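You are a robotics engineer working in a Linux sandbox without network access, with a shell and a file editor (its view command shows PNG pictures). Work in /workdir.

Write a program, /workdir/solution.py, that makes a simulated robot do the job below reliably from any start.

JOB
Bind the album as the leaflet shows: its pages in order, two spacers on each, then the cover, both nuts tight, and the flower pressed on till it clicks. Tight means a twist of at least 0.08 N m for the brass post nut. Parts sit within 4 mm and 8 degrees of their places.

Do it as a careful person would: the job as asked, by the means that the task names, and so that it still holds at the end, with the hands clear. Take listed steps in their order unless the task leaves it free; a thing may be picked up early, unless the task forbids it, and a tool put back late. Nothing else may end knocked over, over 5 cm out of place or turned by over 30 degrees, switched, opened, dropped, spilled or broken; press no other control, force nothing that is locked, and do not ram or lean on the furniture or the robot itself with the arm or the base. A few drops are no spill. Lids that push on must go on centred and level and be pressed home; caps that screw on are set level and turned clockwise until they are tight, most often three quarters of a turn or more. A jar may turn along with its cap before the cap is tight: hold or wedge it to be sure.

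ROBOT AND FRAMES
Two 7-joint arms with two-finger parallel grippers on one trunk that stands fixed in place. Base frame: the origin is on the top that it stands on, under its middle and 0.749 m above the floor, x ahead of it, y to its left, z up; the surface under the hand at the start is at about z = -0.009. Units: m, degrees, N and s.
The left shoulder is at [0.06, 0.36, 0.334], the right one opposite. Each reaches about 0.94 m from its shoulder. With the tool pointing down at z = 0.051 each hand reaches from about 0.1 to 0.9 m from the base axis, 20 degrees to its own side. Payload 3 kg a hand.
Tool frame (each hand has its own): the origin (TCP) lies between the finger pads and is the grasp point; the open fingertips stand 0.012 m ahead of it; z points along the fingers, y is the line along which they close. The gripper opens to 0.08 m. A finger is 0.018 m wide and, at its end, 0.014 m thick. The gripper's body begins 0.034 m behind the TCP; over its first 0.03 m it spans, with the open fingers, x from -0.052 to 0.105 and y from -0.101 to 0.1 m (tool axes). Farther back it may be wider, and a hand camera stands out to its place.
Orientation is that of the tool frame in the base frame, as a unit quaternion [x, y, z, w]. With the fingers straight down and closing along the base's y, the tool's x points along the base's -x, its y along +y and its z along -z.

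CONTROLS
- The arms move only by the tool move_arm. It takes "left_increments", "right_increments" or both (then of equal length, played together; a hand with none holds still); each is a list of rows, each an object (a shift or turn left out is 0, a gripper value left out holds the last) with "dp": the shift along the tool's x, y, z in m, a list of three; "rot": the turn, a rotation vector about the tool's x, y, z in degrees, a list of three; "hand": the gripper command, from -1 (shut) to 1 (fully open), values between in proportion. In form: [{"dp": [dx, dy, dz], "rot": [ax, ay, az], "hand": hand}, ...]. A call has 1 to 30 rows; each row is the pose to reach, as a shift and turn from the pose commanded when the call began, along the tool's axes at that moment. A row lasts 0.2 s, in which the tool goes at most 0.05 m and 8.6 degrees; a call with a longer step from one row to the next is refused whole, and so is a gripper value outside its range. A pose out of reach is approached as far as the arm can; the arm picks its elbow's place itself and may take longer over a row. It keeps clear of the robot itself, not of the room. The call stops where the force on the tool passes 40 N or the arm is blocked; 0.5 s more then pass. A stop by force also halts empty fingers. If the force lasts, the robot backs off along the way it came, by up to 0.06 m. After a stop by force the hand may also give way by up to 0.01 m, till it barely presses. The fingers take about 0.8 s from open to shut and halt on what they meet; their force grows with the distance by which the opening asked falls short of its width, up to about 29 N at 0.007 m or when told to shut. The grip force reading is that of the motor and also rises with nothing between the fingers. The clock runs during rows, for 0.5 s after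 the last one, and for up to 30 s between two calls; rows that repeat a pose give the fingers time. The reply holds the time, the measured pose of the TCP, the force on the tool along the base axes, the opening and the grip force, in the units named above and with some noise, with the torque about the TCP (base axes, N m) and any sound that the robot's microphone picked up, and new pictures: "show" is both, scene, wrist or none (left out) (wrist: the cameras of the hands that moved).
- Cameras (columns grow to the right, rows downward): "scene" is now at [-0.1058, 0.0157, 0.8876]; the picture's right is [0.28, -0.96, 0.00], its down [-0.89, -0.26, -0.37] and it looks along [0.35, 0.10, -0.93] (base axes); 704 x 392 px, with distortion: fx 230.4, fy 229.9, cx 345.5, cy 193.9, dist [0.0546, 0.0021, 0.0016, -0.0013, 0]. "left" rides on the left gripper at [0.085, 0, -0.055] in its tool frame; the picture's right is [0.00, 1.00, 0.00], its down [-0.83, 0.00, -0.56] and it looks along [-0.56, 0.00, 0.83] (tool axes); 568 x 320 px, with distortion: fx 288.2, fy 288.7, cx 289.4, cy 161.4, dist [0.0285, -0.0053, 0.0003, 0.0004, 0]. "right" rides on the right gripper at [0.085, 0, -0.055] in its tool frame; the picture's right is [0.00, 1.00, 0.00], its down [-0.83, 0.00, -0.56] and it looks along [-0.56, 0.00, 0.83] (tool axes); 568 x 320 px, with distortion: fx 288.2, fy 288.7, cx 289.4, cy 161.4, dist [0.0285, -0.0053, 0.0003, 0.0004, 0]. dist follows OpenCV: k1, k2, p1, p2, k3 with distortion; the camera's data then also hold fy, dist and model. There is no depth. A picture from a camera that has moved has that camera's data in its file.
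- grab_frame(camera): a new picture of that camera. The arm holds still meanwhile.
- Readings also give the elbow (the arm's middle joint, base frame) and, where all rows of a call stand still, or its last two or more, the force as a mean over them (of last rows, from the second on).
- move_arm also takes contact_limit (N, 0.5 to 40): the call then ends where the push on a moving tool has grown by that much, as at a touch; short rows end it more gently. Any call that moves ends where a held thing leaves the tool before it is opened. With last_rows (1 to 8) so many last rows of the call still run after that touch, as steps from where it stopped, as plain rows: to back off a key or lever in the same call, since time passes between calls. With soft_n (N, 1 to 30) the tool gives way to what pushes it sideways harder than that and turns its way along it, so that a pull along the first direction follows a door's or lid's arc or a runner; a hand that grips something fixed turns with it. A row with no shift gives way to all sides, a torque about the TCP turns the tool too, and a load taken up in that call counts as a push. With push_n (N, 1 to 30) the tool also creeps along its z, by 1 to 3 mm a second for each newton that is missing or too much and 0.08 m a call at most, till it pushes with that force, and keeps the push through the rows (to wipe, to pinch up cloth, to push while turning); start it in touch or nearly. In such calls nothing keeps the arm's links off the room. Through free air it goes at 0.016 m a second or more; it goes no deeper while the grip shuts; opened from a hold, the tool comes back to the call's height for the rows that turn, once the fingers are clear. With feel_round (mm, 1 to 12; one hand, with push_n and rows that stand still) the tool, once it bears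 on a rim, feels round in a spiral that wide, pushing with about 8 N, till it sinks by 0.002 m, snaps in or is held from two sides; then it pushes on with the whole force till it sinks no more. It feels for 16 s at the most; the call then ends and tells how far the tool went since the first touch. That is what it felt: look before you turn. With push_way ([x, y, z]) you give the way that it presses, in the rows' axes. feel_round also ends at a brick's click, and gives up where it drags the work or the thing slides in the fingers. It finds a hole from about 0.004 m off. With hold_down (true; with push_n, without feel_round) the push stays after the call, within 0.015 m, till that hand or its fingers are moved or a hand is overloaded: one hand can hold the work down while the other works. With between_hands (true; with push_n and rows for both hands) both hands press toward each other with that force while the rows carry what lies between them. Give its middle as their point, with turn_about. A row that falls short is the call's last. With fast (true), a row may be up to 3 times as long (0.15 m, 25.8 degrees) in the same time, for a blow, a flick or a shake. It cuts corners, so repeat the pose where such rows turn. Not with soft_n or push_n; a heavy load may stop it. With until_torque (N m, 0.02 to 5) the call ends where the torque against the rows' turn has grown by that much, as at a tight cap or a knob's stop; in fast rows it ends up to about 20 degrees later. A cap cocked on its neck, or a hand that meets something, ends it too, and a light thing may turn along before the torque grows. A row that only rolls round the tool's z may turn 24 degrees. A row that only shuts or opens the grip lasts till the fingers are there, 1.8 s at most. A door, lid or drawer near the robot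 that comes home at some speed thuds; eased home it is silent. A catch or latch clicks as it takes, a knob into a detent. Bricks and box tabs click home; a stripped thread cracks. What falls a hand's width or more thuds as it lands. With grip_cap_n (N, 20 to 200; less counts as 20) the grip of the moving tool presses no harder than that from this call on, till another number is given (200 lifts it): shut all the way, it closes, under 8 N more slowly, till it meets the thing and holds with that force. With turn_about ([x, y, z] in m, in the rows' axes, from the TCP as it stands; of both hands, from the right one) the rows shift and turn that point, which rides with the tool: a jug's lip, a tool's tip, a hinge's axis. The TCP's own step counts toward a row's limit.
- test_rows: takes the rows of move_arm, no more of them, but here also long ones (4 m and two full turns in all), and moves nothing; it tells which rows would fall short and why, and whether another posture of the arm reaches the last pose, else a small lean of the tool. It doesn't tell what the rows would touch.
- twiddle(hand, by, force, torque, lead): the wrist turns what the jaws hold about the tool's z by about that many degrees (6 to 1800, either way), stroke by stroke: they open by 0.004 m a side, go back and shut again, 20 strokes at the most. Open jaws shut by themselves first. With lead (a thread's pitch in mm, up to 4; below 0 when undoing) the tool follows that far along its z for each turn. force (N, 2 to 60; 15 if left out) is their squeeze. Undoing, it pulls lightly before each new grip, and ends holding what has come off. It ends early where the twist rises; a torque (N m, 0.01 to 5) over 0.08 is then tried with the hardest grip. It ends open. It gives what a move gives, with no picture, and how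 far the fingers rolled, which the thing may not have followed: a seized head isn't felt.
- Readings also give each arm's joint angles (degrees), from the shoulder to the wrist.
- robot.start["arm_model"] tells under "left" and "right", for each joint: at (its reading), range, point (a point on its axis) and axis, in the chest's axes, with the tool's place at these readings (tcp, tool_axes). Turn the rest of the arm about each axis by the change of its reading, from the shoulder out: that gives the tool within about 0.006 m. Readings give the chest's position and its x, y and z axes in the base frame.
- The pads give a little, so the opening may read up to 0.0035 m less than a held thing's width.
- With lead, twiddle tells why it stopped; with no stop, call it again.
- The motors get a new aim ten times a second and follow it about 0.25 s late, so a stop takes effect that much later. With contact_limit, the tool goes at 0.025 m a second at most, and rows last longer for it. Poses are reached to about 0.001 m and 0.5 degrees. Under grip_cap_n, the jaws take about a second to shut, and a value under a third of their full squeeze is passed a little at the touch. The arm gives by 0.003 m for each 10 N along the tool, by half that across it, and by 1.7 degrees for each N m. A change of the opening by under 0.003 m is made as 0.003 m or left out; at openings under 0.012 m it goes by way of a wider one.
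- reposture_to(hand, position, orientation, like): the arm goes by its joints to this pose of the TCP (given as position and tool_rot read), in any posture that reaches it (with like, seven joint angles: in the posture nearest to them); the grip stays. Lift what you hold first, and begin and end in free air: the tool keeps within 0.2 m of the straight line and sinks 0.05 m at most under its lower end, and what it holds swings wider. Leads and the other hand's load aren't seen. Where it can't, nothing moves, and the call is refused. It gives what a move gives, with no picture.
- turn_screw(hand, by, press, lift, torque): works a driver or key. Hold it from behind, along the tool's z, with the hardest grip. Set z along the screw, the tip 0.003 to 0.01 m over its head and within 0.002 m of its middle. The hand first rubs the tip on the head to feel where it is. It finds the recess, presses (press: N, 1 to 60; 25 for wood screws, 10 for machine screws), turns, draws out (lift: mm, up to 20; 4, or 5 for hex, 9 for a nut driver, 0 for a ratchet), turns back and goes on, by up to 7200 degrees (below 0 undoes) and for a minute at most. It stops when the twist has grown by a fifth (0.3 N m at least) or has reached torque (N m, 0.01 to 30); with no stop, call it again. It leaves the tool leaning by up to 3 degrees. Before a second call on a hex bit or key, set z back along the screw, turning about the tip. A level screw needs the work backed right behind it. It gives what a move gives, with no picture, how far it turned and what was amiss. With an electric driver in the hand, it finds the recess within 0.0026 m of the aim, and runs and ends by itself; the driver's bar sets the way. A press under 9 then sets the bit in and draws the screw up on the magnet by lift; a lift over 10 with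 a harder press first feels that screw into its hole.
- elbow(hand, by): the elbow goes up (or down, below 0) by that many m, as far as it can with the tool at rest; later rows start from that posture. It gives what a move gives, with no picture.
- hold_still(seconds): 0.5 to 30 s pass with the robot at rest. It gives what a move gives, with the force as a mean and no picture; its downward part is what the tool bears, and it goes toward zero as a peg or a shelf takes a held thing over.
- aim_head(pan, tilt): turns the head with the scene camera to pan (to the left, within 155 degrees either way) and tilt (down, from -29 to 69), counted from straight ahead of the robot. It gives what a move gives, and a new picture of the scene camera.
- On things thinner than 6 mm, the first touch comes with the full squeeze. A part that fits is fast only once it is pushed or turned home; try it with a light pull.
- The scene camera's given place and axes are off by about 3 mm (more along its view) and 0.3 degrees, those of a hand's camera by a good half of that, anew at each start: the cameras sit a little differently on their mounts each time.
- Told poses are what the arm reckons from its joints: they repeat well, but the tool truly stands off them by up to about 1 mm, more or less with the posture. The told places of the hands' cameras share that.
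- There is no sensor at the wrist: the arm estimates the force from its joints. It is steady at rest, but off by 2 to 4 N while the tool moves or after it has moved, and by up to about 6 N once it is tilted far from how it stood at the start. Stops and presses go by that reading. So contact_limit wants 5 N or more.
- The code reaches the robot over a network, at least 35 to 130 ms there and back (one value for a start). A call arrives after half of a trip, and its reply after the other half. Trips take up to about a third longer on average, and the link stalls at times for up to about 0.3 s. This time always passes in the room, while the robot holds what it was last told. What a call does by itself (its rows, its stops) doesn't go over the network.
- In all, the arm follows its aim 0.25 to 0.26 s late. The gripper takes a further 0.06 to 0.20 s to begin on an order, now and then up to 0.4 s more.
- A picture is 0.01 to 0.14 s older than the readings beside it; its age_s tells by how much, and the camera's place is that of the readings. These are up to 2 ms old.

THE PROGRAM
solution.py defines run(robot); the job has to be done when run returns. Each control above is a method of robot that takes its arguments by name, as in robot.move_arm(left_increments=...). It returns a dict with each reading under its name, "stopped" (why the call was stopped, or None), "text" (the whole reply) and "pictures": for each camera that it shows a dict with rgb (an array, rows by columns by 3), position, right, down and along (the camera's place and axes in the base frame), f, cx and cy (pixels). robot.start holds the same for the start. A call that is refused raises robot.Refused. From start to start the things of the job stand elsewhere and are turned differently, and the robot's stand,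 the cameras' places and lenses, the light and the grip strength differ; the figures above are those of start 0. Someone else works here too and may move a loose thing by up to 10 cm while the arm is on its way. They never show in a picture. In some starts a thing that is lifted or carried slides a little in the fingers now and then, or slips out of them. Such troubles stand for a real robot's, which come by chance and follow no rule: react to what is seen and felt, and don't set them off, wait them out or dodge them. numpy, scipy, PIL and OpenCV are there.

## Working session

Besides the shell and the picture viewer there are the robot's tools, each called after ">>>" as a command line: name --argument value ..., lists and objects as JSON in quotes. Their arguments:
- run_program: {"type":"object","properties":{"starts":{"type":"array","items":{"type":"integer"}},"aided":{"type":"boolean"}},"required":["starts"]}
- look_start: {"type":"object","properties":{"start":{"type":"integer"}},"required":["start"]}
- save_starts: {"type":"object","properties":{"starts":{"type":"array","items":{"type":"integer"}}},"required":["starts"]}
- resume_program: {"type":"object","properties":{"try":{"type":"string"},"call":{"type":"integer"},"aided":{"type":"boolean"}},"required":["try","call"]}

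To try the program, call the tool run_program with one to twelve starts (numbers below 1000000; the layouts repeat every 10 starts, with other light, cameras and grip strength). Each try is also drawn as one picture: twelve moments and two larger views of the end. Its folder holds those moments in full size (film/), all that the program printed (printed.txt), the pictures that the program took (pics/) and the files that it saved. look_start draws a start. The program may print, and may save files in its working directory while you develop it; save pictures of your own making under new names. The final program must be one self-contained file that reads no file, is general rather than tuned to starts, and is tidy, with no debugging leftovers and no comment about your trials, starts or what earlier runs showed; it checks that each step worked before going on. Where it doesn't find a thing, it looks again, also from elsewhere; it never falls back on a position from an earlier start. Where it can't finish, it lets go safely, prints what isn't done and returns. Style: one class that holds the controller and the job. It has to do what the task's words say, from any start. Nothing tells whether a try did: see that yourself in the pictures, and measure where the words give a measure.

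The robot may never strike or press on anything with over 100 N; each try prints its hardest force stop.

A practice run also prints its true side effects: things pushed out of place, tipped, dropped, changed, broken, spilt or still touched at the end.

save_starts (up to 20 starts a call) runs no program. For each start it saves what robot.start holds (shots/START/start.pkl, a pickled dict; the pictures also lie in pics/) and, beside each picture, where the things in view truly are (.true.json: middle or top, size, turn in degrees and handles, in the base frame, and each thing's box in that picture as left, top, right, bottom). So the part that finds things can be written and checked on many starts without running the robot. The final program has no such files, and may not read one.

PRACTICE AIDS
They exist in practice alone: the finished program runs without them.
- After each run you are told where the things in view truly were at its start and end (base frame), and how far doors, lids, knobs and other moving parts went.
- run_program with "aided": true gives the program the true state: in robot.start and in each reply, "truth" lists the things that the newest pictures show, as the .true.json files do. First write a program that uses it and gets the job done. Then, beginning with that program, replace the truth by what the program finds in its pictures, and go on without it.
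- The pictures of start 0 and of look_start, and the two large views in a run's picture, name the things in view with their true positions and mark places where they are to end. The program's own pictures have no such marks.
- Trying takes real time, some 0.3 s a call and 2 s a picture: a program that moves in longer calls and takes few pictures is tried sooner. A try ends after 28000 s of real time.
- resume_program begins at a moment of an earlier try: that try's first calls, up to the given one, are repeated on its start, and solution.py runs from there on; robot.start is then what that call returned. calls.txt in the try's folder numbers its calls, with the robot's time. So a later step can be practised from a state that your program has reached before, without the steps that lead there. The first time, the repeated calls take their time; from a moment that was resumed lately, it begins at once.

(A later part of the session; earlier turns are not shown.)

```bash
cd /workdir && sed -n 330,830p src/f_job.py
```

```text
                things.append(SimpleNamespace(kind=kind, pose=pose, score=score))
        for thing in sorted(things, key=lambda thing: 0.1 * self.is_on_sheet(thing.pose) - thing.score):
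            if thing.score > least and self.missing(thing.kind) and (thing.kind in SHEETS or self.is_vacant(thing.pose)):
                self.things.append(thing)

    def is_on_sheet(self, place):
        sheets = [block(thing.pose, SIZE[thing.kind]) for thing in self.things if thing.kind in SHEETS]
        return distance_to(sheets, place[:3]) < 0.002

    def is_vacant(self, pose):
        """Whether a small part can lie here, where no post, no handle and no other part is known to be."""
        taken = np.vstack([on(self.board, HOLES)] + [on(place, handle_of(kind)) for kind, place in self.parts()])
        return length((taken - pose[:3])[:, :2]).min() > 0.009

    def appraise(self, views, part, rough):
        """The kind, pose and score of a sighting. After the first look, a small part counts as far as it is new."""
        upright, score = agreement(views, part, rough)
        if part in SHEETS or not self.first_look:
            return part, upright, score
        kind, pose = lie_of(views, part, rough, score)
        if kind == part:
            return part, upright, score - max(self.former_sharpness(part, upright) - 0.3, 0)
        pose, score = agreement(views, kind, pose)
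        news = sharpness(views, kind, pose) - self.former_sharpness(kind, pose)
        return kind, pose, score * min(0.98, news / (0.85 if part == 'spacer' else 0.55))

    def former_sharpness(self, kind, pose):
        """How much a spot that was bare at the first look was like this part then. A sheet takes its print along."""
        first = self.first_look
        for sheet, now in self.parts():
            if sheet in first.sheets and distance_to([block(now, SIZE[sheet])], pose[:3]) < 0.012:
                pose = turned(shifted(first.sheets[sheet], (pose - now)[:3] @ axes_of(now)), pose[3] - now[3])
                break
        bare = all(length((place - pose)[:2]) > 0.015 for place in first.places)
        return max(sharpness(first.views, kind, pose), 0) if bare else 0

    def list_sheets(self, views):
        """Looks for the sheets on the table, and for those that aren't there on top of other things."""
        for height in (0, 0.025, 0.05, 0.07):
            kinds = [kind for kind in SHEETS if self.missing(kind)]
            found = merged(one for view in views if kinds for one in find_sheets(view, kinds, self.table + height))
            self.keep(views, [thing for thing in found if thing.kind != 'cover' or self.done
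                              or length((thing.pose - self.board)[:2]) > 0.03], 0.6)

    def list_small_parts(self, views):
        """Looks for the small parts on the table and, after the first look, on top of other things too."""
        def possible(point):
            return (point[0] > -0.1 and 0 < distance_to(FEET, point) < 0.68 and point[2] == self.ground(point)
                    and distance_to(self.room, point + up(0.004)) > 0.001 and (later or not self.is_on_sheet(point)))

        later = self.first_look is not None
        found = [one for height in ((0, JIG[2], self.pile) if later else (0,)) for view in views
                 for one in find_small_parts(view, self.table + height, possible, later)]
        self.keep(views, merged(one for one in found if one[2] > 0.7 or later and one[0] == 'flower'),
                  0.7 - 0.03 * self.setbacks)

    def find_workplace(self, views):
        """Finds the table's height, the board in its jig and the leaflet, and sets the bounds of the work."""
        pages = merged(one for view in views for one in find_sheets(view, PAGES, self.table))
        if not pages:
            raise RuntimeError('no page is in view')
        self.table = np.median([fit(views, page.kind, outline_of(page.kind), page.pose,
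                                    (0.005, 0.005, 0.008, 1))[0][2] for page in pages])
        teal = merged(one for view in views
                      for one in find_sheets(view, ['board'], self.table + BOARD_FACE - SIZE['board'][2]))
        covers = [one[1] for view in views for one in find_sheets(view, ['cover'], self.table) if one[2] > 0.6]
        boards = [thing.pose for thing in teal if all(length((thing.pose - cover)[:2]) > 0.05 for cover in covers)]
        if not boards:
            raise RuntimeError('the back board is not in view')
        board = level(np.r_[boards[0][:2], self.table], wrap(boards[0][3] + 90, 180) - 90)
        self.command('aim_head', pan=0, tilt=66)
        leaflet = find_leaflet(make_view(self.reading['pictures']['scene']), views, board)
        self.board, self.room = board, MAST + surroundings(board, leaflet)

    def confirm(self, views, kind, listed, doubt):
        """Where exactly a thing lies that should be near this pose; the last of the views is the closest."""
        pose = listed
        if kind in SHEETS and pose[2] > self.table + 0.002:
            pose, _ = fit(views, kind, outline_of(kind), pose, (doubt, doubt, 0.001, 2, 2, 2))
        pose, steps = locate(views[-1:], kind, pose, doubt)
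        hidden = (np.isnan(steps).mean() > 0.65 or len(views) > 1 and 0.4 < support(steps, 0.1) < 0.65
                  or distance_to(MAST, np.linspace(views[-1].position, listed[:3], 30)).min() < 0.005)
        if hidden or kind in ('edgewise flower', 'upturned flower'):  # these fade in the hand's shade
            return listed
        if support(steps, 0.1) < 0.65 or length((pose - listed)[:2]) > 7 * doubt:
            self.misses.append(listed)
            raise RuntimeError(f'the {kind} is no longer where it was')
        return pose

    def find_seated(self, delivery, rise):
        """The pose of a part that sits in its place, or at most this much higher; None if none does."""
        hand, kind, seat = delivery.hold.hand, delivery.hold.kind, delivery.pose
        self.go_to(delivery)
        if kind == 'spacer':  # it shows its outline and hides the page's colour
            view = self.look(hand)
            bare = likeness(ring_tone(view, raised(seat, 0.004), 0.0055), PAGES[self.done // 3])
            return seat if support(locate([view], kind, seat, 0.001)[1], 0.3) > bare else None
        pose, steps = locate(self.look_twice(hand), kind, raised(seat, rise / 2), 0.0015, 0.001 + rise / 3)
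        off = pose - seat
        return pose if support(steps, 0.15) > 0.6 and length(off[:2]) < 0.006 and -0.004 < off[2] < 0.005 + rise else None

    def free_post_length(self):
        return np.clip(POST_TOP - self.pile - HANDLE_HEIGHT - 0.001, 0.005, 0.03)

    def measure_board(self, hand):
        """Takes the empty hand over the posts and sets the board's pose by them."""
        middle = HOLES.mean(0)
        above = on(self.board, middle + up(HOVER))
        found = np.vstack([postures(hand, above + rot_z(yaw) @ (0.035, 0, 0), tool_axes(yaw, lean))[:20]
                           for yaw in self.board[3] + np.array([0, 180]) for lean in (0, 10)])
        found = found[(self.spare_room(hand, found, self.solids()) > WIDE_BERTH).all(1)]
        self.park(OTHER[hand])
        self.travel(hand, found[awkwardness(found).argmin()])
        pose = find_pins(self.look_twice(hand), shifted(self.board, middle + up(POST_TOP)), HOLES - middle,
                         self.free_post_length())
        self.board = level(np.r_[on(pose, -middle)[:2], self.table], pose[3])

    def examine(self, view):
        """Measures how the thing sits in the fingers. Tells whether it sits well, and much as it did before."""
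        hold = self.hold
        turn = tool_axes(0, hold.lean) @ view.tool_axes.T
        local = SimpleNamespace(**{**vars(view), 'position': turn @ (view.position - view.tcp), 'axes': view.axes @ turn.T})
        spread = {'spacer': (0.0015, 0.0003), 'nut': (0.0015, 0.0003),
                  'flower': (0.001, 0.0003, 0, 8)}.get(hold.kind, (0.002, 0.001, 0.002, 2, 3, 1))
        outline = outline_of(hold.kind)
        grip, steps = fit([local], 'any' if hold.kind == 'flower' else hold.kind, outline, hold.grip, spread)
        slide, hold.grip = length((grip - hold.grip)[:3]), grip
        if hold.kind == 'nut' and abs(fit([local], 'nut', outline, grip, (0.001, 0, 0, 0, 5))[0][4]) > 8:
            return False
        return support(steps, 0.1) > 0.55 and (hold.kind in SHEETS or slide < 0.002)

    def check_hold(self, view):
        if not self.examine(view):
            raise RuntimeError(f'the {self.hold.kind} has slid in the fingers')

    # ------------------------------------------------------------------------ fetching things

    def touch_down(self, hold, pose, depth=0.008):
        """Feels for what a thing lies on and gives its pose by that. A touch on the table also corrects its height."""
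        touched = self.reach(hold.hand, *tool_for(hold, shifted(pose, up(-depth))), step=0.001, contact_limit=TOUCH)
        felt = raised(pose, self.tool(hold.hand)[0][2] - GIVE + hold.room - tool_for(hold, pose)[0][2])
        if touched and abs(pose[2] - self.table) < 0.002:
            self.touches.append(felt[2])
            change = np.median(self.touches) - self.table
            self.table += change
            self.board = raised(self.board, change)
            for thing in self.things:
                thing.pose = raised(thing.pose, change)
        return felt

    def feel_table(self):
        hold = make_hold('right', 'spacer')
        way, _ = self.free_place(hold, [hold])
        self.go_to(way)
        self.open_for(hold.hand, hold.kind)
        for _ in range(2):
            pose = raised(way.pose, self.table - way.pose[2])
            self.glide(hold.hand, *tool_for(hold, raised(pose, 0.008)))
            self.touch_down(hold, pose, 0.015)
        self.rise(hold.hand)

    def pick(self, way):
        hold, pose = way.hold, way.pose
        hand, kind = hold.hand, hold.kind
        self.go_to(way)
        self.things = [thing for thing in self.things if length((thing.pose - pose)[:2]) > 0]
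        self.open_for(hand, kind)
        views = [self.look(hand)]
        pose = self.confirm(views, kind, pose, 0.003)
        self.approach(hold, pose)
        views.append(self.look(hand))
        if not self.grasp(hold, self.confirm(views, kind, pose, 0.001)):
            self.misses.append(pose)
            raise RuntimeError(f'the fingers did not get the {kind}')

    def grasp(self, hold, pose):
        """Feels down for what the thing lies on, shuts the fingers and rises. Tells whether they got it."""
        hand, kind, gap = hold.hand, hold.kind, self.gap(hold.hand)
        if self.reach(hand, *tool_for(hold, shifted(pose, up(0.003))), step=0.004, contact_limit=TOUCH + 2):
            raise RuntimeError(f'the fingers met something above the {kind}')
        pose = self.touch_down(hold, pose)
        self.reach(hand, *tool_for(hold, pose))
        self.set_gap(hand, 0)
        turn, width = hold.turn, GRIPS[kind][0]
        if kind in EDGEWISE:  # it swivels until the pads lie on its rim or on its faces
            on_faces = self.gap(hand) < SIZE[kind][0] + 0.002
            turn, width = (turn // 180 * 180 + 90, SIZE[kind][0]) if on_faces else (turn - wrap(turn, 180), width)
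        if abs(self.gap(hand) + PAD_GIVE - width) > 0.003:
            self.set_gap(hand, gap)
        else:
            self.hold = make_hold(hand, kind, turn, hold.lean, hold.ahead)
            self.hold.grip[2] += tool_for(hold, pose)[0][2] - self.tool(hand)[0][2]
            if hold.turn == hold.lean == 0 and kind == part_of(kind):
                self.examine(self.look(hand))
        self.rise(hand)
        return self.hold is not None

    def feel_for_spacer(self):
        """Feels for a missing spacer at the corners of the arms' base plates, which can hide so low a thing."""
        for corner in PLATE_CORNERS:
            if way := self.choose('spacer', [level(corner + up(self.table))]):
                self.go_to(way)
                self.set_gap(way.hold.hand, 0.045)
                self.approach(way.hold, way.pose)
                if self.grasp(way.hold, way.pose):
                    return self.free_hands()

    def free_place(self, hold, wanted):
        """The way to lay a thing on a free place of the table, and the way to take it from there with a wanted hold."""
        yaws = (0,) if hold.kind in ROUND else range(0, 360, 30)
        poses = np.array([(x, self.board[1] + y, self.table, yaw, 0, 0) for x in np.arange(0.1, 0.62, 0.025)
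                          for y in np.arange(-0.45, 0.46, 0.025) for yaw in yaws])
        solids = self.room + FEET + [block(self.board, np.add(JIG, 0.06))]
        solids += [one for thing in self.things for one in blocks_of(thing.kind, thing.pose)]
        free = distance_to(solids, poses[:, None, :3] + underside(hold.kind) @ axes_of(poses).transpose(0, 2, 1)).min(1)
        reach = np.min([np.abs(length(poses[:, :2] - (MIRROR[one.hand] @ FOOT)[:2]) - 0.45) for one in wanted], 0)
        cost = (length(poses[:, :3] - self.tool(hold.hand)[0]) - 8 * np.minimum(free, 0.045)
                + 8 * np.maximum(reach - 0.1, 0))
        for rank, pose in enumerate(poses[free > 0.015][np.argsort(cost[free > 0.015])]):
            ways = [way for way in self.ways_to_take(hold.kind, pose, [hold]) if way.cost < 2.5 + rank / 200]
            again = ways and [way for way in self.ways_to_take(hold.kind, pose, wanted) if way.cost < 1.5 + rank / 200]
            if again:
                return min(ways, key=self.effort), min(again, key=self.effort)
        raise RuntimeError(f'there is no free place for the {hold.kind}')

    def set_down(self, wanted=None):
        """Lays the held thing on a free place and gives the way to take it again, with a wanted or a plain hold."""
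        hold = self.hold
        way, again = self.free_place(hold, wanted or [make_hold(hand, hold.kind) for hand in HANDS])
        self.go_to(way)
        self.approach(hold, way.pose)
        self.carry(raised(way.pose, 0.003), step=0.004, contact_limit=TOUCH + 2)
        self.carry(raised(way.pose, -0.003), step=0.001, contact_limit=TOUCH)
        self.let_go()
        self.things.append(SimpleNamespace(kind=hold.kind, pose=way.pose, score=1.0))
        return again

    def effort(self, way):
        hand = way.hold.hand
        return way.cost + np.abs(way.joints - self.joints(hand)).max() / 300 + self.setbacks * self.dice.random()

    def choose(self, kind, poses, wanted=()):
        """The best way to take one of these things, if any: with a wanted hold, unless another is much easier."""
        options = [(self.effort(way), way) for pose in poses for way in self.ways_to_take(kind, pose, wanted)]
        turns = (0,) if kind in ROUND else range(0, 360, GRIPS[kind][1])
        for lean, ahead in STANCES:
            detour = 2.5 + abs(lean) / 40 + 1000 * abs(ahead)
            if all(effort > detour for effort, _ in options):
                holds = [make_hold(hand, kind, turn, lean, ahead) for hand in HANDS for turn in turns]
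                options += [(self.effort(way) + detour, way) for pose in poses
                            for way in self.ways_to_take(kind, pose, holds)]
        return min(options, key=lambda option: option[0])[1] if options else None

    def clear_album(self):
        """Moves aside the parts that the growing album would put out of reach."""
        for thing in [one for one in self.things if one.score > SURE and length((one.pose - self.board)[:2]) < 0.2]:
            pile, self.pile = self.pile, COVER_FACE
            later = self.choose(thing.kind, [thing.pose])
            self.pile = pile
            if (not later or later.hold.ahead) and (way := self.choose(thing.kind, [thing.pose])):
                self.pick(way)
                self.set_down()

    def deliveries(self, kind, place):
        """For each hand that can, its best way to put a part in its place; the best of them first."""
        seats = [turned(shifted(self.board, place), turn) for turn in SEAT_TURNS[kind]]
        ways = sorted((way for hand in HANDS for seat in seats if (way := self.way_to(make_hold(hand, kind), seat))),
                      key=lambda way: way.cost)
        if not ways:
            raise RuntimeError('no arm reaches its place')
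        return ways[:1] + [way for way in ways if way.hold.hand != ways[0].hold.hand and way.cost < ways[0].cost + 1.5][:1]

    def listed(self, kind):
        return [thing.pose for thing in self.things if thing.kind == kind]

    def likely(self, kind):
        """The poses of the sure things of a kind, and of those on the album, which can't wait till the end."""
        return [thing.pose for thing in self.things
                if thing.kind == kind and (thing.score > SURE or thing.pose[2] > self.table + 0.002)]

    def candidates(self, kind):
        """Groups of poses of things of a kind, in the order to take them.

        First come those on sheets, then those beside the growing album, and unsure ones last."""
        likely = self.likely(kind)
        return ([pose for pose in likely if self.is_on_sheet(pose) or distance_to(self.album(), pose[:3]) < 0.002],
                [pose for pose in likely if distance_to(self.album(), pose[:3]) < 0.06], likely, self.listed(kind))

    def lay_ready(self, kind, wanted):
        """The way to take a thing of this kind with one of the wanted holds; it is laid elsewhere first if need be."""
        way = next(filter(None, (self.choose(kind, poses, wanted) for poses in self.candidates(kind))), None)
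        if not way:
            raise RuntimeError(f'no {kind} is within reach')
        if any(way.hold is hold for hold in wanted):
            return way
        self.pick(way)
        return self.set_down(wanted)

    def tip_over(self, kind):
        """Gives a dropped part a quarter turn: from upside down onto its edge, and from there onto a face."""
        def holds(one):
            leans = TIPPING_LEANS[:1] if one in UPTURNED else (0, -15)
            turns = (0, 180) if one == 'edgewise spacer' else (0,)
            return [make_hold(hand, one, turn, lean) for hand in HANDS for turn in turns for lean in leans]

        result = f'edgewise {part_of(kind)}' if kind in UPTURNED else part_of(kind)
        self.pick(self.lay_ready(kind, holds(kind)))
        self.hold = make_hold(self.hold.hand, result, 0, TIPPING_LEANS[1])
        self.hold.grip[0] = tool_axes(0, TIPPING_LEANS[1])[0, 2] * (FINGERTIP + TIP_ROOM)
        self.set_down(holds(result))
        if result in EDGEWISE:
            self.tip_over(result)

    def take_stock(self):
        """Lists the loose parts, sets upright those that have tipped over and clears the album's sides."""
        for _ in range(3):
            self.survey()
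            if not self.touches:
                self.feel_table()
            needed = self.steps[self.done][1]
            last_resort = None if self.likely(needed) else needed
            tipped = [kind for kind in EDGEWISE + UPTURNED
                      if self.choose(kind, self.listed(kind) if part_of(kind) == last_resort else self.likely(kind))]
            if not tipped:
                break
            self.tip_over(tipped[0])
        self.clear_album()

    def fetch(self, kind, deliveries):
        """Gets a thing of this kind into a hand and brings it over its place; returns the delivery that was used."""
        way = self.lay_ready(kind, [delivery.hold for delivery in deliveries])
        if kind in SHEETS:
            self.measure_board(way.hold.hand)
        self.pick(way)
        self.brought = True
        delivery = next(one for one in deliveries if one.hold is way.hold)
        self.go_to(delivery)
        return delivery

    # ------------------------------------------------------------------------ binding

    def aim_at(self, delivery, place):
        """The pose at which the held part just meets the tips of the posts or the stud that it goes on."""
        hand, kind = self.hold.hand, self.hold.kind
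        if kind in SHEETS:
            self.check_hold(self.look(hand))
            return raised(self.board, POST_TOP)
        views = self.look_twice(hand)
        self.check_hold(views[-1])
        top, free = (COVER_FACE + STUD_HEIGHT, STUD_HEIGHT) if kind == 'flower' else (POST_TOP, self.free_post_length())
        tip = find_pins(views, shifted(self.board, np.r_[place[:2], top]), [up(0)], free)
        return level(np.r_[tip[:2], self.table + top], delivery.pose[3])

    def set_on(self, aim):
        """Lowers the held part gently at a pose, until it bears on something or is well below it."""
        for height in (0.012, 0.007, 0.003):  # each step corrects the last
            self.carry(raised(aim, height), step=0.008)
        self.carry(raised(aim, -0.0065), step=0.001, contact_limit=TOUCH)

    def depth_below(self, aim):
        """How far below a pose the holes of the held part have got."""
        hold = self.hold
        self.check_hold(self.look(hold.hand))
        position, axes = self.tool(hold.hand)
        hole = on(hold.grip, HOLES.mean(0) * (hold.kind in SHEETS))
        return aim[2] - (position + axes @ tool_axes(0).T @ hole)[2]

    def thread(self, delivery, place):
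        """Lowers the held sheet or spacer over the posts and lets it go."""
        hold, top = self.hold, self.aim_at(delivery, place)
        for miss in SEARCH:
            self.set_on(shifted(top, miss))
            if self.depth_below(top) > 0.004:
                break
            self.glide(hold.hand, self.tool(hold.hand)[0] + up(0.012))
        else:
            raise RuntimeError('it does not go over the post')
        lowest = max(tool_for(hold, shifted(self.board, place))[0][2], top[2] - (0.038 if hold.kind in SHEETS else PALM - 0.003))
        self.glide(hold.hand, np.r_[self.tool(hold.hand)[0][:2], lowest], step=0.004, contact_limit=2 * TOUCH)
        self.let_go()

    def turn_nut(self, hand, angle):
        """Turns a nut clockwise and lets go of it. Tells whether it has come tight."""
        stopped = self.command('twiddle', hand=hand, by=angle, lead=THREAD_PITCH, torque=TIGHT)
        self.open_for(hand, 'nut')
        return 'twist' in (stopped or '')

    def start_nut(self, delivery, place):
        """Sets the held nut on its post and gives it a first turn."""
        self.set_on(self.aim_at(delivery, place))
        hand, self.hold = self.hold.hand, None
        self.turn_nut(hand, 300)
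        self.rise(hand)

    def tighten_nut(self, delivery, pose):
        """Takes the started nut anew, in its very middle, and turns it until it is tight."""
        hand = delivery.hold.hand
        self.open_for(hand, 'nut')
        position, axes = tool_for(delivery.hold, raised(pose, TIP_ROOM))
        self.glide(hand, position + up(0.015), axes)
        self.glide(hand, position, axes, step=0.004, contact_limit=TOUCH + 2)
        if not any(self.turn_nut(hand, 1800) for _ in range(4)):
            raise RuntimeError('it does not come tight')
        self.rise(hand)
        if self.find_seated(delivery, 0) is None:
            raise RuntimeError('it is not down on the cover')

    def set_flower(self, delivery, place):
        """Sets the held flower on the stud, which is looked for anew after a miss, since the cover has some play."""
        hand, self.clicked = self.hold.hand, False
        for miss in SEARCH[:7]:
            aim = shifted(self.aim_at(delivery, place), miss * 0.7)
            self.set_on(aim)
            if self.clicked or self.depth_below(aim) > 0.002:
                return self.let_go()
            self.rise(hand)
        raise RuntimeError('it does not go on the stud')

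    def press_flower(self, delivery, pose):
        """Presses the flower home with the shut fingers, unless it has clicked already."""
        hand = delivery.hold.hand
        if not self.clicked:
            self.set_gap(hand, 0)
            top = pose[:3] + up(SIZE['flower'][2] + FINGERTIP)
            self.glide(hand, top + up(0.004), step=0.008)
            self.glide(hand, top - up(0.02), step=0.0008, contact_limit=PRESS + self.setbacks)
            self.rise(hand)
        if not self.clicked:
            raise RuntimeError('it has not clicked')

    def add(self, kind, place):
        """Puts a part in its place, sees that it is there and makes it fast."""
        put, fasten = {'nut': (self.start_nut, self.tighten_nut),
                       'flower': (self.set_flower, self.press_flower)}.get(kind, (self.thread, None))
        rise = POST_TOP - COVER_FACE if kind == 'nut' else 0
        delivery = self.deliveries(kind, place)[0]
        pose = self.find_seated(delivery, rise) if self.in_doubt and self.brought else None
        if pose is None:
            self.brought = False
            if kind == 'spacer' and self.setbacks % 3 == 2 and not self.choose(kind, self.likely(kind)):
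                self.feel_for_spacer()
            if self.in_doubt:
                self.take_stock()
            delivery = self.fetch(kind, self.deliveries(kind, place))
            delivery.pose = turned(shifted(self.board, place), delivery.pose[3] - self.board[3])
            put(delivery, place)
            pose = self.find_seated(delivery, rise)
            if pose is None:
                raise RuntimeError('it is not in its place')
        if fasten:
            fasten(delivery, pose)
        if kind in SHEETS:
            self.pile = place[2] + SIZE[kind][2]
        self.done += 1

    def free_hands(self):
        """Lifts both hands clear of the work and lays down what is held."""
        for hand in HANDS:
            self.rise(hand)
        if self.hold:
            self.set_down()

    def get_ready(self):
        if not self.flaws:
            self.unfold()
        self.take_stock()

    def withdraw(self):
        for hand in HANDS:
            self.park(hand)

    def persist(self, name, action, *arguments):
        """Tries an action, each time with free hands, and tells whether it worked."""
        self.in_doubt = self.brought = False
        for self.setbacks in range(TRIES):
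            try:
                self.free_hands()
                action(*arguments)
                return True
            except (RuntimeError, self.robot.Refused) as trouble:
                print(f'Trouble with {name}: {trouble}')
                self.in_doubt |= self.hold is None
        return False

    def bind(self):
        if self.persist('the first look', self.get_ready):
            for name, kind, place in self.steps:
                if not self.persist(name, self.add, kind, place):
                    break
        if not self.persist('clearing the hands', self.withdraw) and self.hold:
            hand = self.hold.hand
            self.glide(hand, self.tool(hand)[0] - up(HOVER), step=0.004, contact_limit=TOUCH)
            self.let_go()
        left = [name for name, _, _ in self.steps[self.done:]]
        print('Not done: ' + ', '.join(left) if left else 'The album is bound.')


def run(robot):
    AlbumBinder(robot).bind()
```

```bash
cd /workdir && sed -n 335,383p src/c_vis.py; cat dev/wrap.py; cat lg; ls runs | tail -20
```

```text
def lie_of(views, part, rough, score):
    """The kind and the pose of a small part that may have tipped over; score is how upright it looks."""
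    close, edgewise, upturned = nearest_views(views, part, rough), f'edgewise {part}', f'upturned {part}'
    flat = upturned if upturned in UPTURNED and agreement(views, upturned, rough)[1] > score + 0.3 else part
    options = [(kind, locate(close, kind, turned(rough, turn), 0.002, 0.002)[0])
               for kind, turns in ((flat, [0]), (edgewise, range(0, 180, 30))) for turn in turns if close]
    return max(options, key=lambda one: sharpness(views, *one) - 0.12 * (one[0] == edgewise), default=(part, rough))


def find_pins(views, rough, tips, height):
    """The pose at which posts or the stud, with their tips at these points of it, are seen."""
    outlines = [np.vstack([pin_outline(height, heading(on(rough, tip) - view.position) - rough[3]) + np.pad(tip, (0, 4))
                           for tip in tips]) for view in views]
    pose, steps = fit(views, 'any', outlines, rough, (0.0015, 0.0015, 0.001, len(tips) - 1))
    if support(steps, 0.1) < 0.6:
        raise RuntimeError('the pin that it goes on is not in view')
    return pose


def find_leaflet(overview, views, board):
    """The pose of the leaflet, which stands somewhere behind the board."""
    outline, found = leaflet_outline(), []
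    for place in itertools.product((-0.075, -0.025, 0.025, 0.075), (0.23, 0.27), [0]):
        rough, _ = fit([overview], 'leaflet', outline, shifted(board, place), (0.015, 0.02, 0, 3))
        pose, steps = fit(views, 'leaflet', outline, rough, (0.006, 0.006, 0, 1))
        found.append((support(steps[~np.isnan(steps)], 0.1), pose))
    score, pose = max(found, key=lambda one: one[0])
    if score < 0.6:
        raise RuntimeError('the leaflet is not in view')
    return pose


def mount_error_of(pictures):
    """How far a hand's camera sits from its told place, in tool axes, by the open fingers in its pictures."""
    errors = []
    for view in map(make_view, pictures):
        outline = fingertip_outline()
        outline[:, :3], outline[:, 3:6] = outline[:, :3] @ view.tool_axes.T, outline[:, 3:6] @ view.tool_axes.T
        pose, _ = fit([view], 'finger', outline, level(view.tcp), (0.002, 0.002, 0.002))
        errors.append((view.tcp - pose[:3]) @ view.tool_axes)
    return np.median(errors, 0)


def cast_of(pictures):
    """The colour cast of a camera, by pictures that show mostly the table."""
    rgb = np.array([picture['rgb'] for picture in pictures], np.float32) + 6
    return np.median(rgb / rgb.mean(-1, keepdims=True), (0, 1, 2)) / WOOD




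# ======================= dev only
import time as _time, traceback as _tb, pickle as _pk, builtins as _bi
_log = open('log.txt', 'w')
np.set_printoptions(suppress=True, linewidth=220, precision=4, legacy='1.25')
def L(*a): _bi.print(*a, file=_log, flush=True)
def print(*a): L('PRINT', *a); _bi.print(*[str(x)[:80] for x in a])
def mm(p): return np.r_[np.asarray(p[:3]) * 1000, p[3:]].round(2)
_fit, _judge = fit, judge
_verbose = [False]
def fit(views, kind, outline, pose, spread):
    p, s = _fit(views, kind, outline, pose, spread)
    if _verbose[0]: L('   fit', kind, mm(p), 'd', mm(p - pose), 'sup %.2f/%.2f vis %.2f med %.2f' % (support(s, .1), support(s, .4), np.isfinite(s).mean(), np.nanmedian(s) if np.isfinite(s).any() else 0))
    return p, s
def judge(*a, **k):
    r = _judge(*a, **k)
    if _verbose[0]: L('   judge', a[1], '%.2f' % r[1])
    return r
class Spy:
    def __init__(s, robot): s.r = robot; s.n = 0; s.start = robot.start; s.Refused = robot.Refused
    def __getattr__(s, name):
        def call(**k):
            s.n += 1
            h = k.get('hand') or k.get('camera') or ('left' if 'left_increments' in k else 'right')
            try: r = getattr(s.r, name)(**k)
            except s.Refused as e: L(f'  #{s.n} REFUSED', name, h, np.round(k.get('like', [])), np.round(k.get('position', []), 3), e); raise
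            if name in ('grab_frame', 'test_rows'): L(f'  #{s.n}', name, h); return r
            ex = {a: b for a, b in k.items() if a not in ('hand', 'position', 'orientation', 'like') and 'increments' not in a}
            rows = k.get(h + '_increments')
            if rows: ex['n'] = len(rows); ex.update({a: (np.array(b) * (1000 if a == 'dp' else 1)).round(1).tolist() for a, b in rows[-1].items()})
            other = [l for l in r['text'].split('\n') if not l.startswith(('stops so far', 'time', 'left_', 'right_', 'chest', 'head', 'left joints', 'right joints'))]
            L(f'  #{s.n}', name, h, ex, 't', r['time'], (np.array(r[h + '_position']) * 1000).round(1), 'F', r[h + '_force'], 'T', r[h + '_wrist_torque'][2], 'gap', r[h + '_finger_gap'], 'q', np.round(r[h + '_joint angles']).astype(int), ('TEXT ' + ' | '.join(other)) if other else '', ('STOP ' + r['stopped']) if r['stopped'] else '')
            return r
        return call
class Dev(AlbumBinder):
    def survey(s):
        _verbose[0] = False; L('SURVEY begins'); s.t0 = _time.process_time(); AlbumBinder.survey(s)
        _verbose[0] = True
        L('SURVEY cpu %.1f' % (_time.process_time() - s.t0), 'table', s.table, 'board', mm(s.board), {h: np.r_[e * 1000, c].round(3) for h, (e, c) in s.flaws.items()})
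        for t in s.things: L('    thing', t.kind, mm(t.pose), '%.2f' % t.score)
    def save(s):
        _pk.dump({k: v for k, v in vars(s).items() if k not in ('robot', 'reading', 'first_look')}, open(f'state_{s.robot.n}.pkl', 'wb'))
def _trace(name):
    f = getattr(Dev, name)
    def g(s, *a, **k):
        def show(x):
            if hasattr(x, 'joints'): return f'{x.hold.hand} {x.hold.kind} turn {x.hold.turn} lean {x.hold.lean} {mm(x.pose)} cost {x.cost:.2f}'
            return mm(x) if isinstance(x, np.ndarray) else x if isinstance(x, (str, float, int)) else ''
        L(name.upper(), *[show(x) for x in a], f'[call {s.robot.n} t {s.reading["time"]} cpu {_time.process_time():.0f}]')
        if name == 'add': s.save()
        r = f(s, *a, **k)
        if isinstance(r, (float, bool, np.bool_)) or name == 'find_seated' and r is None: L('  ', name, '->', r)
        return r
    setattr(Dev, name, g)
for _n in dir(Dev):
    if _n in ('add', 'pick', 'set_down', 'set_on', 'find_seated', 'examine', 'measure_board', 'let_go', 'tighten_nut', 'press_flower', 'tip_over', 'depth_below', 'feel_for_spacer', 'feel_table'): _trace(_n)
def run(robot):
    d = Dev(Spy(robot))
    try:
        if 'experiment' in globals(): _verbose[0] = True; experiment(d)
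        else: d.bind()
    except Exception: L(_tb.format_exc()); _bi.print(_tb.format_exc()[-300:])
    L('END', d.reading['time'], _time.process_time())
#!/bin/bash
# lg run fromcall tocall
awk -v a=$2 -v b=$3 '/^  #/{n=substr($1,2)+0} n>=a&&n<=b' /workdir/runs/${1/_/_start}/log.txt | sed "s/'//g; s/move_arm //; s/contact_limit/cl/; s/reposture_to/rep/; s/TEXT stopped.*STOP/STOP/; s/, rot: \[-\?0\.[0-9], -\?0\.[0-9], -\?0\.[0-9]\]//; s/  */ /g; s/(.... \?. \?hand): //" | cut -c1-${W:-200}
026_start76
026_start78
026_start86
027_start65
027_start68
027_start86
028_start69
029_start70
029_start71
029_start72
029_start73
029_start75
029_start77
029_start79
029_start82
029_start84
029_start88
029_start96
029_start98
030_start72
```

```bash
cd /workdir && grep -n "ADD flower" runs/029_start98/log.txt; awk '/ADD flower/{f=1} f' runs/029_start98/log.txt | grep -v "grab_frame" | sed "s/'//g; s/move_arm //; s/contact_limit/cl/; s/reposture_to/rep/; s/TEXT stopped.*STOP/STOP/; s/, rot: \[-\?0\.[0-9], -\?0\.[0-9], -\?0\.[0-9]\]//; s/  */ /g; s/ q \[.*\]//" | grep -E "fit|DEPTH|depth|PRINT|cl:|SET_ON|PICK|ADD" | cut -c1-190 | head -70
```

```text
1473:ADD flower [ 41. -21.  63.] [call 938 t 1605.5 cpu 288]
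1669:ADD flower [ 41. -21.  63.] [call 1046 t 1731.5 cpu 292]
ADD flower [ 41. -21. 63.] [call 938 t 1605.5 cpu 288]
PICK right flower turn 0 lean 0 [ 393.53 -624.48 -1.3 151.67 0. 0. ] cost 0.00 [call 938 t 1605.5 cpu 288]
 fit flower [ 393.01 -623.96 -1.3 152.96 0. 0. ] d [-0.52 0.53 -0. 1.29 0. 0. ] sup 1.00/0.85 vis 1.00 med 0.76
 fit flower [ 392.42 -623.55 -1.3 150.73 0. 0. ] d [-0.59 0.4 0. -2.23 0. 0. ] sup 0.73/0.71 vis 1.00 med 1.02
 #944 right {cl: 9, n: 7, dp: [-1.1, -0.3, 26.8], rot: [0.2, -0.3, 1.9]} t 1613.1 [ 392.3 -623.7 15.3] F [-0.3, -2.0, 0.2] T -0.08 gap 0.0349 
 #945 right {cl: 7, n: 12, dp: [0.1, -0.1, 11.1]} t 1615.5 [ 392.7 -623.9 11.2] F [0.1, -1.2, -0.8] T -0.05 gap 0.0349 STOP stopped in row 9 (right hand): the force on the tool changed by as
 fit any [ -0.58 0.03 -13.2 0.1 0. 0. ] d [-0.58 0.03 0. 0.1 0. 0. ] sup 0.94/0.26 vis 0.73 med 0.30
 #952 right {cl: 9, n: 7, dp: [-1.1, -0.1, 26.6]} t 1627.7 [175. -51.9 15.2] F [-0.2, -2.1, -1.1] T -0.05 gap 0.0238 
 #953 right {cl: 7, n: 7, dp: [-0.1, -0.4, 6.3]} t 1629.6 [174.3 -51.7 12.2] F [-1.1, -2.6, 0.6] T -0.06 gap 0.0238 STOP stopped in row 6 (right hand): the force on the tool changed by as mu
PICK left flower turn 0 lean 0 [175. -51.3 -1.3 300. 0. 0. ] cost 0.00 [call 955 t 1632.3 cpu 290]
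 fit flower [175.51 -50.54 -1.3 300.4 0. 0. ] d [ 0.51 0.76 -0. 0.4 0. 0. ] sup 0.96/0.90 vis 1.00 med 0.88
 fit flower [175.06 -50.3 -1.3 297.4 0. 0. ] d [-0.45 0.24 0. -3.01 0. 0. ] sup 0.98/0.88 vis 1.00 med 1.13
 #964 left {cl: 9, n: 7, dp: [0.5, -1.0, 27.0], rot: [0.2, 0.1, 2.9]} t 1648.8 [175. -51.4 15.1] F [-0.7, -0.7, -0.7] T -0.05 gap 0.0353 
 #965 left {cl: 7, n: 11, dp: [0.9, 0.6, 10.9]} t 1650.8 [175.3 -50.4 11.3] F [0.2, -0.8, 1.0] T -0.02 gap 0.0353 STOP stopped in row 7 (left hand): the force on the tool changed by as much 
 fit any [ 0.89 0.03 -13.2 1.72 0. 0. ] d [0.89 0.03 0. 1.72 0. 0. ] sup 0.88/0.12 vis 0.71 med 0.27
 fit any [ 0.51 0.07 -13.2 2.4 0. 0. ] d [-0.37 0.04 0. 0.68 0. 0. ] sup 0.97/0.29 vis 0.73 med 0.29
 fit any [ 326.57 -192.22 67. -87.91 0. 0. ] d [ 3.96 0.82 1.3 -0. 0. 0. ] sup 1.00/1.00 vis 1.00 med 0.80
SET_ON [ 326.57 -192.22 65.7 -177.91 0. 0. ] [call 974 t 1660.6 cpu 291]
 #978 left {cl: 7, n: 11, dp: [-0.2, -0.4, 10.1]} t 1666.2 [ 327.6 -193.2 78.2] F [0.8, 0.3, 1.4] T 0.01 gap 0.0238 STOP stopped in row 10 (left hand): the force on the tool changed by as mu
DEPTH_BELOW [ 326.57 -192.22 65.7 -177.91 0. 0. ] [call 978 t 1666.2 cpu 291]
 fit any [ 0.55 0.16 -13.2 1.99 0. 0. ] d [ 0.04 0.09 0. -0.41 0. 0. ] sup 1.00/0.54 vis 0.73 med 0.44
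 depth_below -> 0.0006981367338558114
 fit any [ 0.56 0.02 -13.2 1.9 0. 0. ] d [ 0.01 -0.14 0. -0.09 0. 0. ] sup 0.94/0.29 vis 0.73 med 0.31
 fit any [ 327.51 -192.3 67.08 -87.91 0. 0. ] d [ 4.9 0.74 1.38 -0. 0. 0. ] sup 1.00/1.00 vis 1.00 med 0.80
SET_ON [ 326.39 -192.34 65.7 -177.91 0. 0. ] [call 984 t 1669.5 cpu 291]
 #988 left {cl: 7, n: 10, dp: [-0.2, 0.7, 9.4]} t 1675.0 [ 327.6 -192.5 77.9] F [0.5, -1.0, 1.8] T 0.01 gap 0.0238 STOP stopped in row 10 (left hand): the force on the tool changed by as muc
DEPTH_BELOW [ 326.39 -192.34 65.7 -177.91 0. 0. ] [call 988 t 1675.0 cpu 291]
 fit any [ 0.57 0.01 -13.2 2.29 0. 0. ] d [ 0.01 -0.02 0. 0.39 0. 0. ] sup 1.00/0.51 vis 0.73 med 0.41
 depth_below -> 0.0009975480625950411
 fit any [ 0.61 -0. -13.2 2.13 0. 0. ] d [ 0.05 -0.01 0. -0.16 0. 0. ] sup 0.91/0.29 vis 0.73 med 0.28
 fit any [ 327.4 -192.27 66.76 -87.91 0. 0. ] d [ 4.79 0.77 1.06 -0. 0. 0. ] sup 1.00/1.00 vis 1.00 med 0.81
SET_ON [ 326.87 -193.25 65.7 -177.91 0. 0. ] [call 994 t 1678.3 cpu 291]
 #998 left {cl: 7, n: 10, dp: [0.0, 0.1, 9.6]} t 1683.9 [ 327.5 -194.1 78. ] F [-1.0, -0.3, 2.3] T 0.02 gap 0.0238 STOP stopped in row 10 (left hand): the force on the tool changed by as muc
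DEPTH_BELOW [ 326.87 -193.25 65.7 -177.91 0. 0. ] [call 998 t 1683.9 cpu 291]
 fit any [ 0.54 0.06 -13.2 2.91 0. 0. ] d [-0.08 0.07 0. 0.78 0. 0. ] sup 1.00/0.50 vis 0.71 med 0.41
 depth_below -> 0.0008979005681120367
 fit any [ 0.66 0.07 -13.2 2.78 0. 0. ] d [ 0.12 0. 0. -0.13 0. 0. ] sup 0.97/0.31 vis 0.73 med 0.26
 fit any [ 327.53 -192.43 66.72 -87.91 0. 0. ] d [ 4.92 0.6 1.02 -0. 0. 0. ] sup 1.00/1.00 vis 1.00 med 0.81
SET_ON [ 328.13 -193.38 65.7 -177.91 0. 0. ] [call 1004 t 1687.2 cpu 291]
 #1008 left {cl: 7, n: 10, dp: [0.1, -0.6, 9.8]} t 1692.6 [ 329. -193.5 78.1] F [0.4, -0.1, 2.2] T 0.06 gap 0.0238 STOP stopped in row 9 (left hand): the force on the tool changed by as much
DEPTH_BELOW [ 328.13 -193.38 65.7 -177.91 0. 0. ] [call 1008 t 1692.6 cpu 291]
 fit any [ 0.55 0.04 -13.2 2.05 0. 0. ] d [-0.11 -0.03 0. -0.73 0. 0. ] sup 1.00/0.57 vis 0.73 med 0.46
 depth_below -> 0.0008021422045463023
 fit any [ 0.59 0.12 -13.2 2.53 0. 0. ] d [0.04 0.08 0. 0.49 0. 0. ] sup 0.91/0.31 vis 0.73 med 0.32
 fit any [ 327.57 -192.5 66.42 -87.91 0. 0. ] d [ 4.96 0.54 0.72 -0. 0. 0. ] sup 1.00/1.00 vis 1.00 med 0.82
SET_ON [ 328.69 -192.46 65.7 -177.91 0. 0. ] [call 1014 t 1696.0 cpu 291]
 #1018 left {cl: 7, n: 10, dp: [0.8, 0.6, 9.6]} t 1701.5 [ 329.9 -193.2 78.1] F [-0.8, -0.3, 2.1] T 0.03 gap 0.0238 STOP stopped in row 10 (left hand): the force on the tool changed by as mu
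DEPTH_BELOW [ 328.69 -192.46 65.7 -177.91 0. 0. ] [call 1018 t 1701.5 cpu 291]
 fit any [ 0.48 0. -13.2 2.47 0. 0. ] d [-0.11 -0.12 0. -0.06 0. 0. ] sup 1.00/0.53 vis 0.71 med 0.43
 depth_below -> 0.0008033278642849001
 fit any [ 0.52 0.11 -13.2 2.7 0. 0. ] d [0.04 0.11 0. 0.23 0. 0. ] sup 0.97/0.40 vis 0.73 med 0.32
 fit any [ 328.11 -192.56 66.69 -87.91 0. 0. ] d [ 5.5 0.48 0.99 -0. 0. 0. ] sup 1.00/1.00 vis 1.00 med 0.82
SET_ON [ 328.63 -191.57 65.7 -177.91 0. 0. ] [call 1024 t 1704.8 cpu 292]
 #1028 left {cl: 7, n: 10, dp: [-0.0, 0.2, 9.4]} t 1710.2 [ 329.6 -191.5 78.2] F [0.0, -1.7, 3.3] T -0.13 gap 0.0238 STOP stopped in row 10 (left hand): the force on the tool changed by as m
DEPTH_BELOW [ 328.63 -191.57 65.7 -177.91 0. 0. ] [call 1028 t 1710.2 cpu 292]
 fit any [ 0.5 0.07 -13.2 1.99 0. 0. ] d [-0.02 -0.05 0. -0.71 0. 0. ] sup 1.00/0.51 vis 0.73 med 0.40
 depth_below -> 0.0007018497360472137
 fit any [ 0.48 0.01 -13.2 2.05 0. 0. ] d [-0.02 -0.06 0. 0.06 0. 0. ] sup 1.00/0.40 vis 0.73 med 0.33
 fit any [ 328.85 -192.7 67.27 -87.91 0. 0. ] d [ 6.24 0.34 1.57 -0. 0. 0. ] sup 1.00/1.00 vis 1.00 med 0.79
SET_ON [ 328.26 -191.75 65.7 -177.91 0. 0. ] [call 1034 t 1713.6 cpu 292]
 #1038 left {cl: 7, n: 10, dp: [0.7, -0.1, 9.9]} t 1719.1 [ 329.3 -192.6 77.9] F [-0.3, -0.1, 1.4] T 0.14 gap 0.0238 STOP stopped in row 10 (left hand): the force on the tool changed by as m
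DEPTH_BELOW [ 328.26 -191.75 65.7 -177.91 0. 0. ] [call 1038 t 1719.1 cpu 292]
 fit any [ 0.52 0.07 -13.2 1.89 0. 0. ] d [ 0.04 0.06 0. -0.15 0. 0. ] sup 1.00/0.54 vis 0.73 med 0.46
 depth_below -> 0.0010016036679903334
PRINT Trouble with the flower: it does not go on the stud
 #1043 left {cl: 9, n: 8, dp: [-1.0, -0.1, 28.1]} t 1726.5 [ 175.5 -176.6 13.9] F [0.2, -0.2, 0.1] T 0.11 gap 0.0238 
 #1044 left {cl: 7, n: 6, dp: [-0.0, 0.2, 5.0]} t 1728.8 [ 175.1 -176.9 12. ] F [-0.5, -0.2, 1.2] T -0.01 gap 0.0238 STOP stopped in row 6 (left hand): the force on the tool changed by as mu
ADD flower [ 41. -21. 63.] [call 1046 t 1731.5 cpu 292]
PICK left flower turn 0 lean 0 [ 175. -176.3 -1.3 300. 0. 0. ] cost 0.25 [call 1046 t 1731.5 cpu 292]
 fit flower [ 175.81 -176.23 -1.3 300.84 0. 0. ] d [ 0.81 0.06 -0. 0.84 0. 0. ] sup 0.96/0.90 vis 1.00 med 1.06
```

```bash
cd /workdir && awk '/ADD flower/{f++} f>=2' runs/029_start98/log.txt | grep -v "grab_frame" | sed "s/'//g; s/move_arm //; s/contact_limit/cl/; s/reposture_to/rep/; s/TEXT stopped.*STOP/STOP/; s/, rot: \[-\?0\.[0-9], -\?0\.[0-9], -\?0\.[0-9]\]//; s/  */ /g; s/ q \[[^]]*\]//" | grep -E "fit|DEPTH|depth|PRINT|cl:|SET_ON|PICK|ADD|heard" | cut -c1-170 | tail -32; echo; for r in runs/029_start* runs/026_start*; do echo -n "$r: "; awk '/ADD flower/{f=1} f' $r/log.txt | grep -E "depth_below|PRESS_FLOWER|PRINT Trouble|snap" | sed 's/.*depth_below -> \(.......\).*/\1/; s/PRESS_FLOWER.*/PRESS/; s/.*snap.*/snap/; s/PRINT Trouble with the flower//' | tr '\n' ' '; echo; done
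```

```text
ADD flower [ 41. -21. 63.] [call 1046 t 1731.5 cpu 292]
PICK left flower turn 0 lean 0 [ 175. -176.3 -1.3 300. 0. 0. ] cost 0.25 [call 1046 t 1731.5 cpu 292]
 fit flower [ 175.81 -176.23 -1.3 300.84 0. 0. ] d [ 0.81 0.06 -0. 0.84 0. 0. ] sup 0.96/0.90 vis 1.00 med 1.06
 fit flower [ 175.29 -176.17 -1.3 302.27 0. 0. ] d [-0.52 0.07 0. 1.43 0. 0. ] sup 0.92/0.83 vis 1.00 med 0.99
 #1052 left {cl: 9, n: 7, dp: [0.3, 0.0, 27.8], rot: [0.1, -0.1, -1.3]} t 1740.8 [ 175.8 -175.9 14.5] F [0.2, -0.9, 1.0] T 0.09 gap 0.0349 
 #1053 left {cl: 7, n: 11, dp: [0.0, -0.6, 10.3]} t 1742.9 [ 175.8 -175.8 11.1] F [-0.5, 0.0, 2.0] T 0.09 gap 0.0349 STOP stopped in row 7 (left hand): the force on the t
 fit any [ 1.15 0.34 -13.4 -3.36 0. 0. ] d [ 1.15 0.34 -0. -3.36 0. 0. ] sup 0.91/0.15 vis 0.71 med 0.23
 fit any [ 0.64 0.03 -13.4 -1.24 0. 0. ] d [-0.52 -0.31 0. 2.12 0. 0. ] sup 0.94/0.35 vis 0.71 med 0.25
 fit any [ 328.99 -192.92 67.54 -87.91 0. 0. ] d [ 6.38 0.12 1.84 -0. 0. 0. ] sup 1.00/1.00 vis 1.00 med 0.86
SET_ON [ 328.99 -192.92 65.7 -177.91 0. 0. ] [call 1062 t 1753.9 cpu 293]
 #1066 left {cl: 7, n: 10, dp: [-0.1, -0.3, 9.7]} t 1759.4 [ 329.7 -193.7 78. ] F [-0.9, -0.3, 1.7] T 0.11 gap 0.0241 STOP stopped in row 9 (left hand): the force on the 
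DEPTH_BELOW [ 328.99 -192.92 65.7 -177.91 0. 0. ] [call 1066 t 1759.4 cpu 293]
 fit any [ 0.53 0.11 -13.4 -0.93 0. 0. ] d [-0.11 0.07 0. 0.31 0. 0. ] sup 0.94/0.52 vis 0.69 med 0.40
 depth_below -> 0.0010966153893092884
 fit any [ 0.54 0.19 -13.4 -0.81 0. 0. ] d [0.02 0.09 0. 0.12 0. 0. ] sup 0.88/0.32 vis 0.71 med 0.26
 fit any [ 328.98 -193.25 66.15 -87.91 0. 0. ] d [ 6.37 -0.22 0.45 -0. 0. 0. ] sup 1.00/1.00 vis 1.00 med 0.76
SET_ON [ 327.86 -193.29 65.7 -177.91 0. 0. ] [call 1072 t 1762.6 cpu 293]
 #1076 left {cl: 7, n: 10, dp: [0.3, -0.5, 9.7]} t 1768.1 [ 328.6 -193.8 74.9] F [-3.3, 0.5, 3.7] T 0.11 gap 0.0241 
DEPTH_BELOW [ 327.86 -193.29 65.7 -177.91 0. 0. ] [call 1076 t 1768.1 cpu 293]
 fit any [ 0.53 0.05 -13.4 -0.84 0. 0. ] d [-0.01 -0.14 0. -0.03 0. 0. ] sup 0.94/0.50 vis 0.71 med 0.40
 depth_below -> 0.004196405176470394
 fit flower [ 328.02 -193.48 63.18 -179.99 0. 0. ] d [ 5.41 -0.44 1.48 -2.08 0. 0. ] sup 0.96/0.93 vis 1.00 med 2.12
 #1087 left {cl: 31, n: 30, dp: [0.3, -0.5, 23.7]} t 1782.7 [ 329. -193.9 82.4] F [-0.4, -1.3, 4.4] T -0.16 gap 0.0 TEXT heard: snap | stopped in row 24 (left hand): the 
PRINT The album is bound.

runs/029_start70: : the flower slipped out of the fingers 0.00110 0.00460 PRESS snap 
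runs/029_start71: 0.00119 0.00400 PRESS snap 
runs/029_start72: 
runs/029_start73: 0.00410 PRESS snap 
runs/029_start75: 0.00285 PRESS snap 
runs/029_start77: : the flower has slid in the fingers 0.00429 PRESS snap 
runs/029_start79: 0.00099 0.00409 PRESS snap 
runs/029_start82: 0.00419 : it is not in its place PRESS snap 
runs/029_start84: 0.00388 PRESS snap 
runs/029_start88: 0.00440 PRESS snap 
runs/029_start96: 0.00390 PRESS snap 
runs/029_start98: 0.00069 0.00099 0.00089 0.00080 0.00080 0.00070 0.00100 : it does not go on the stud 0.00109 0.00419 PRESS snap 
runs/026_start60: 0.00350 PRESS snap 
runs/026_start61: 0.00119 0.00428 PRESS snap 
runs/026_start62: snap PRESS 
runs/026_start63: 0.00090 0.00379 PRESS snap 
runs/026_start65: 
runs/026_start67: 0.00379 PRESS snap 
runs/026_start68: 
runs/026_start69: 0.00419 PRESS snap 
runs/026_start74: 0.00291 PRESS snap 
runs/026_start76: 
runs/026_start78: 
runs/026_start86: 
```

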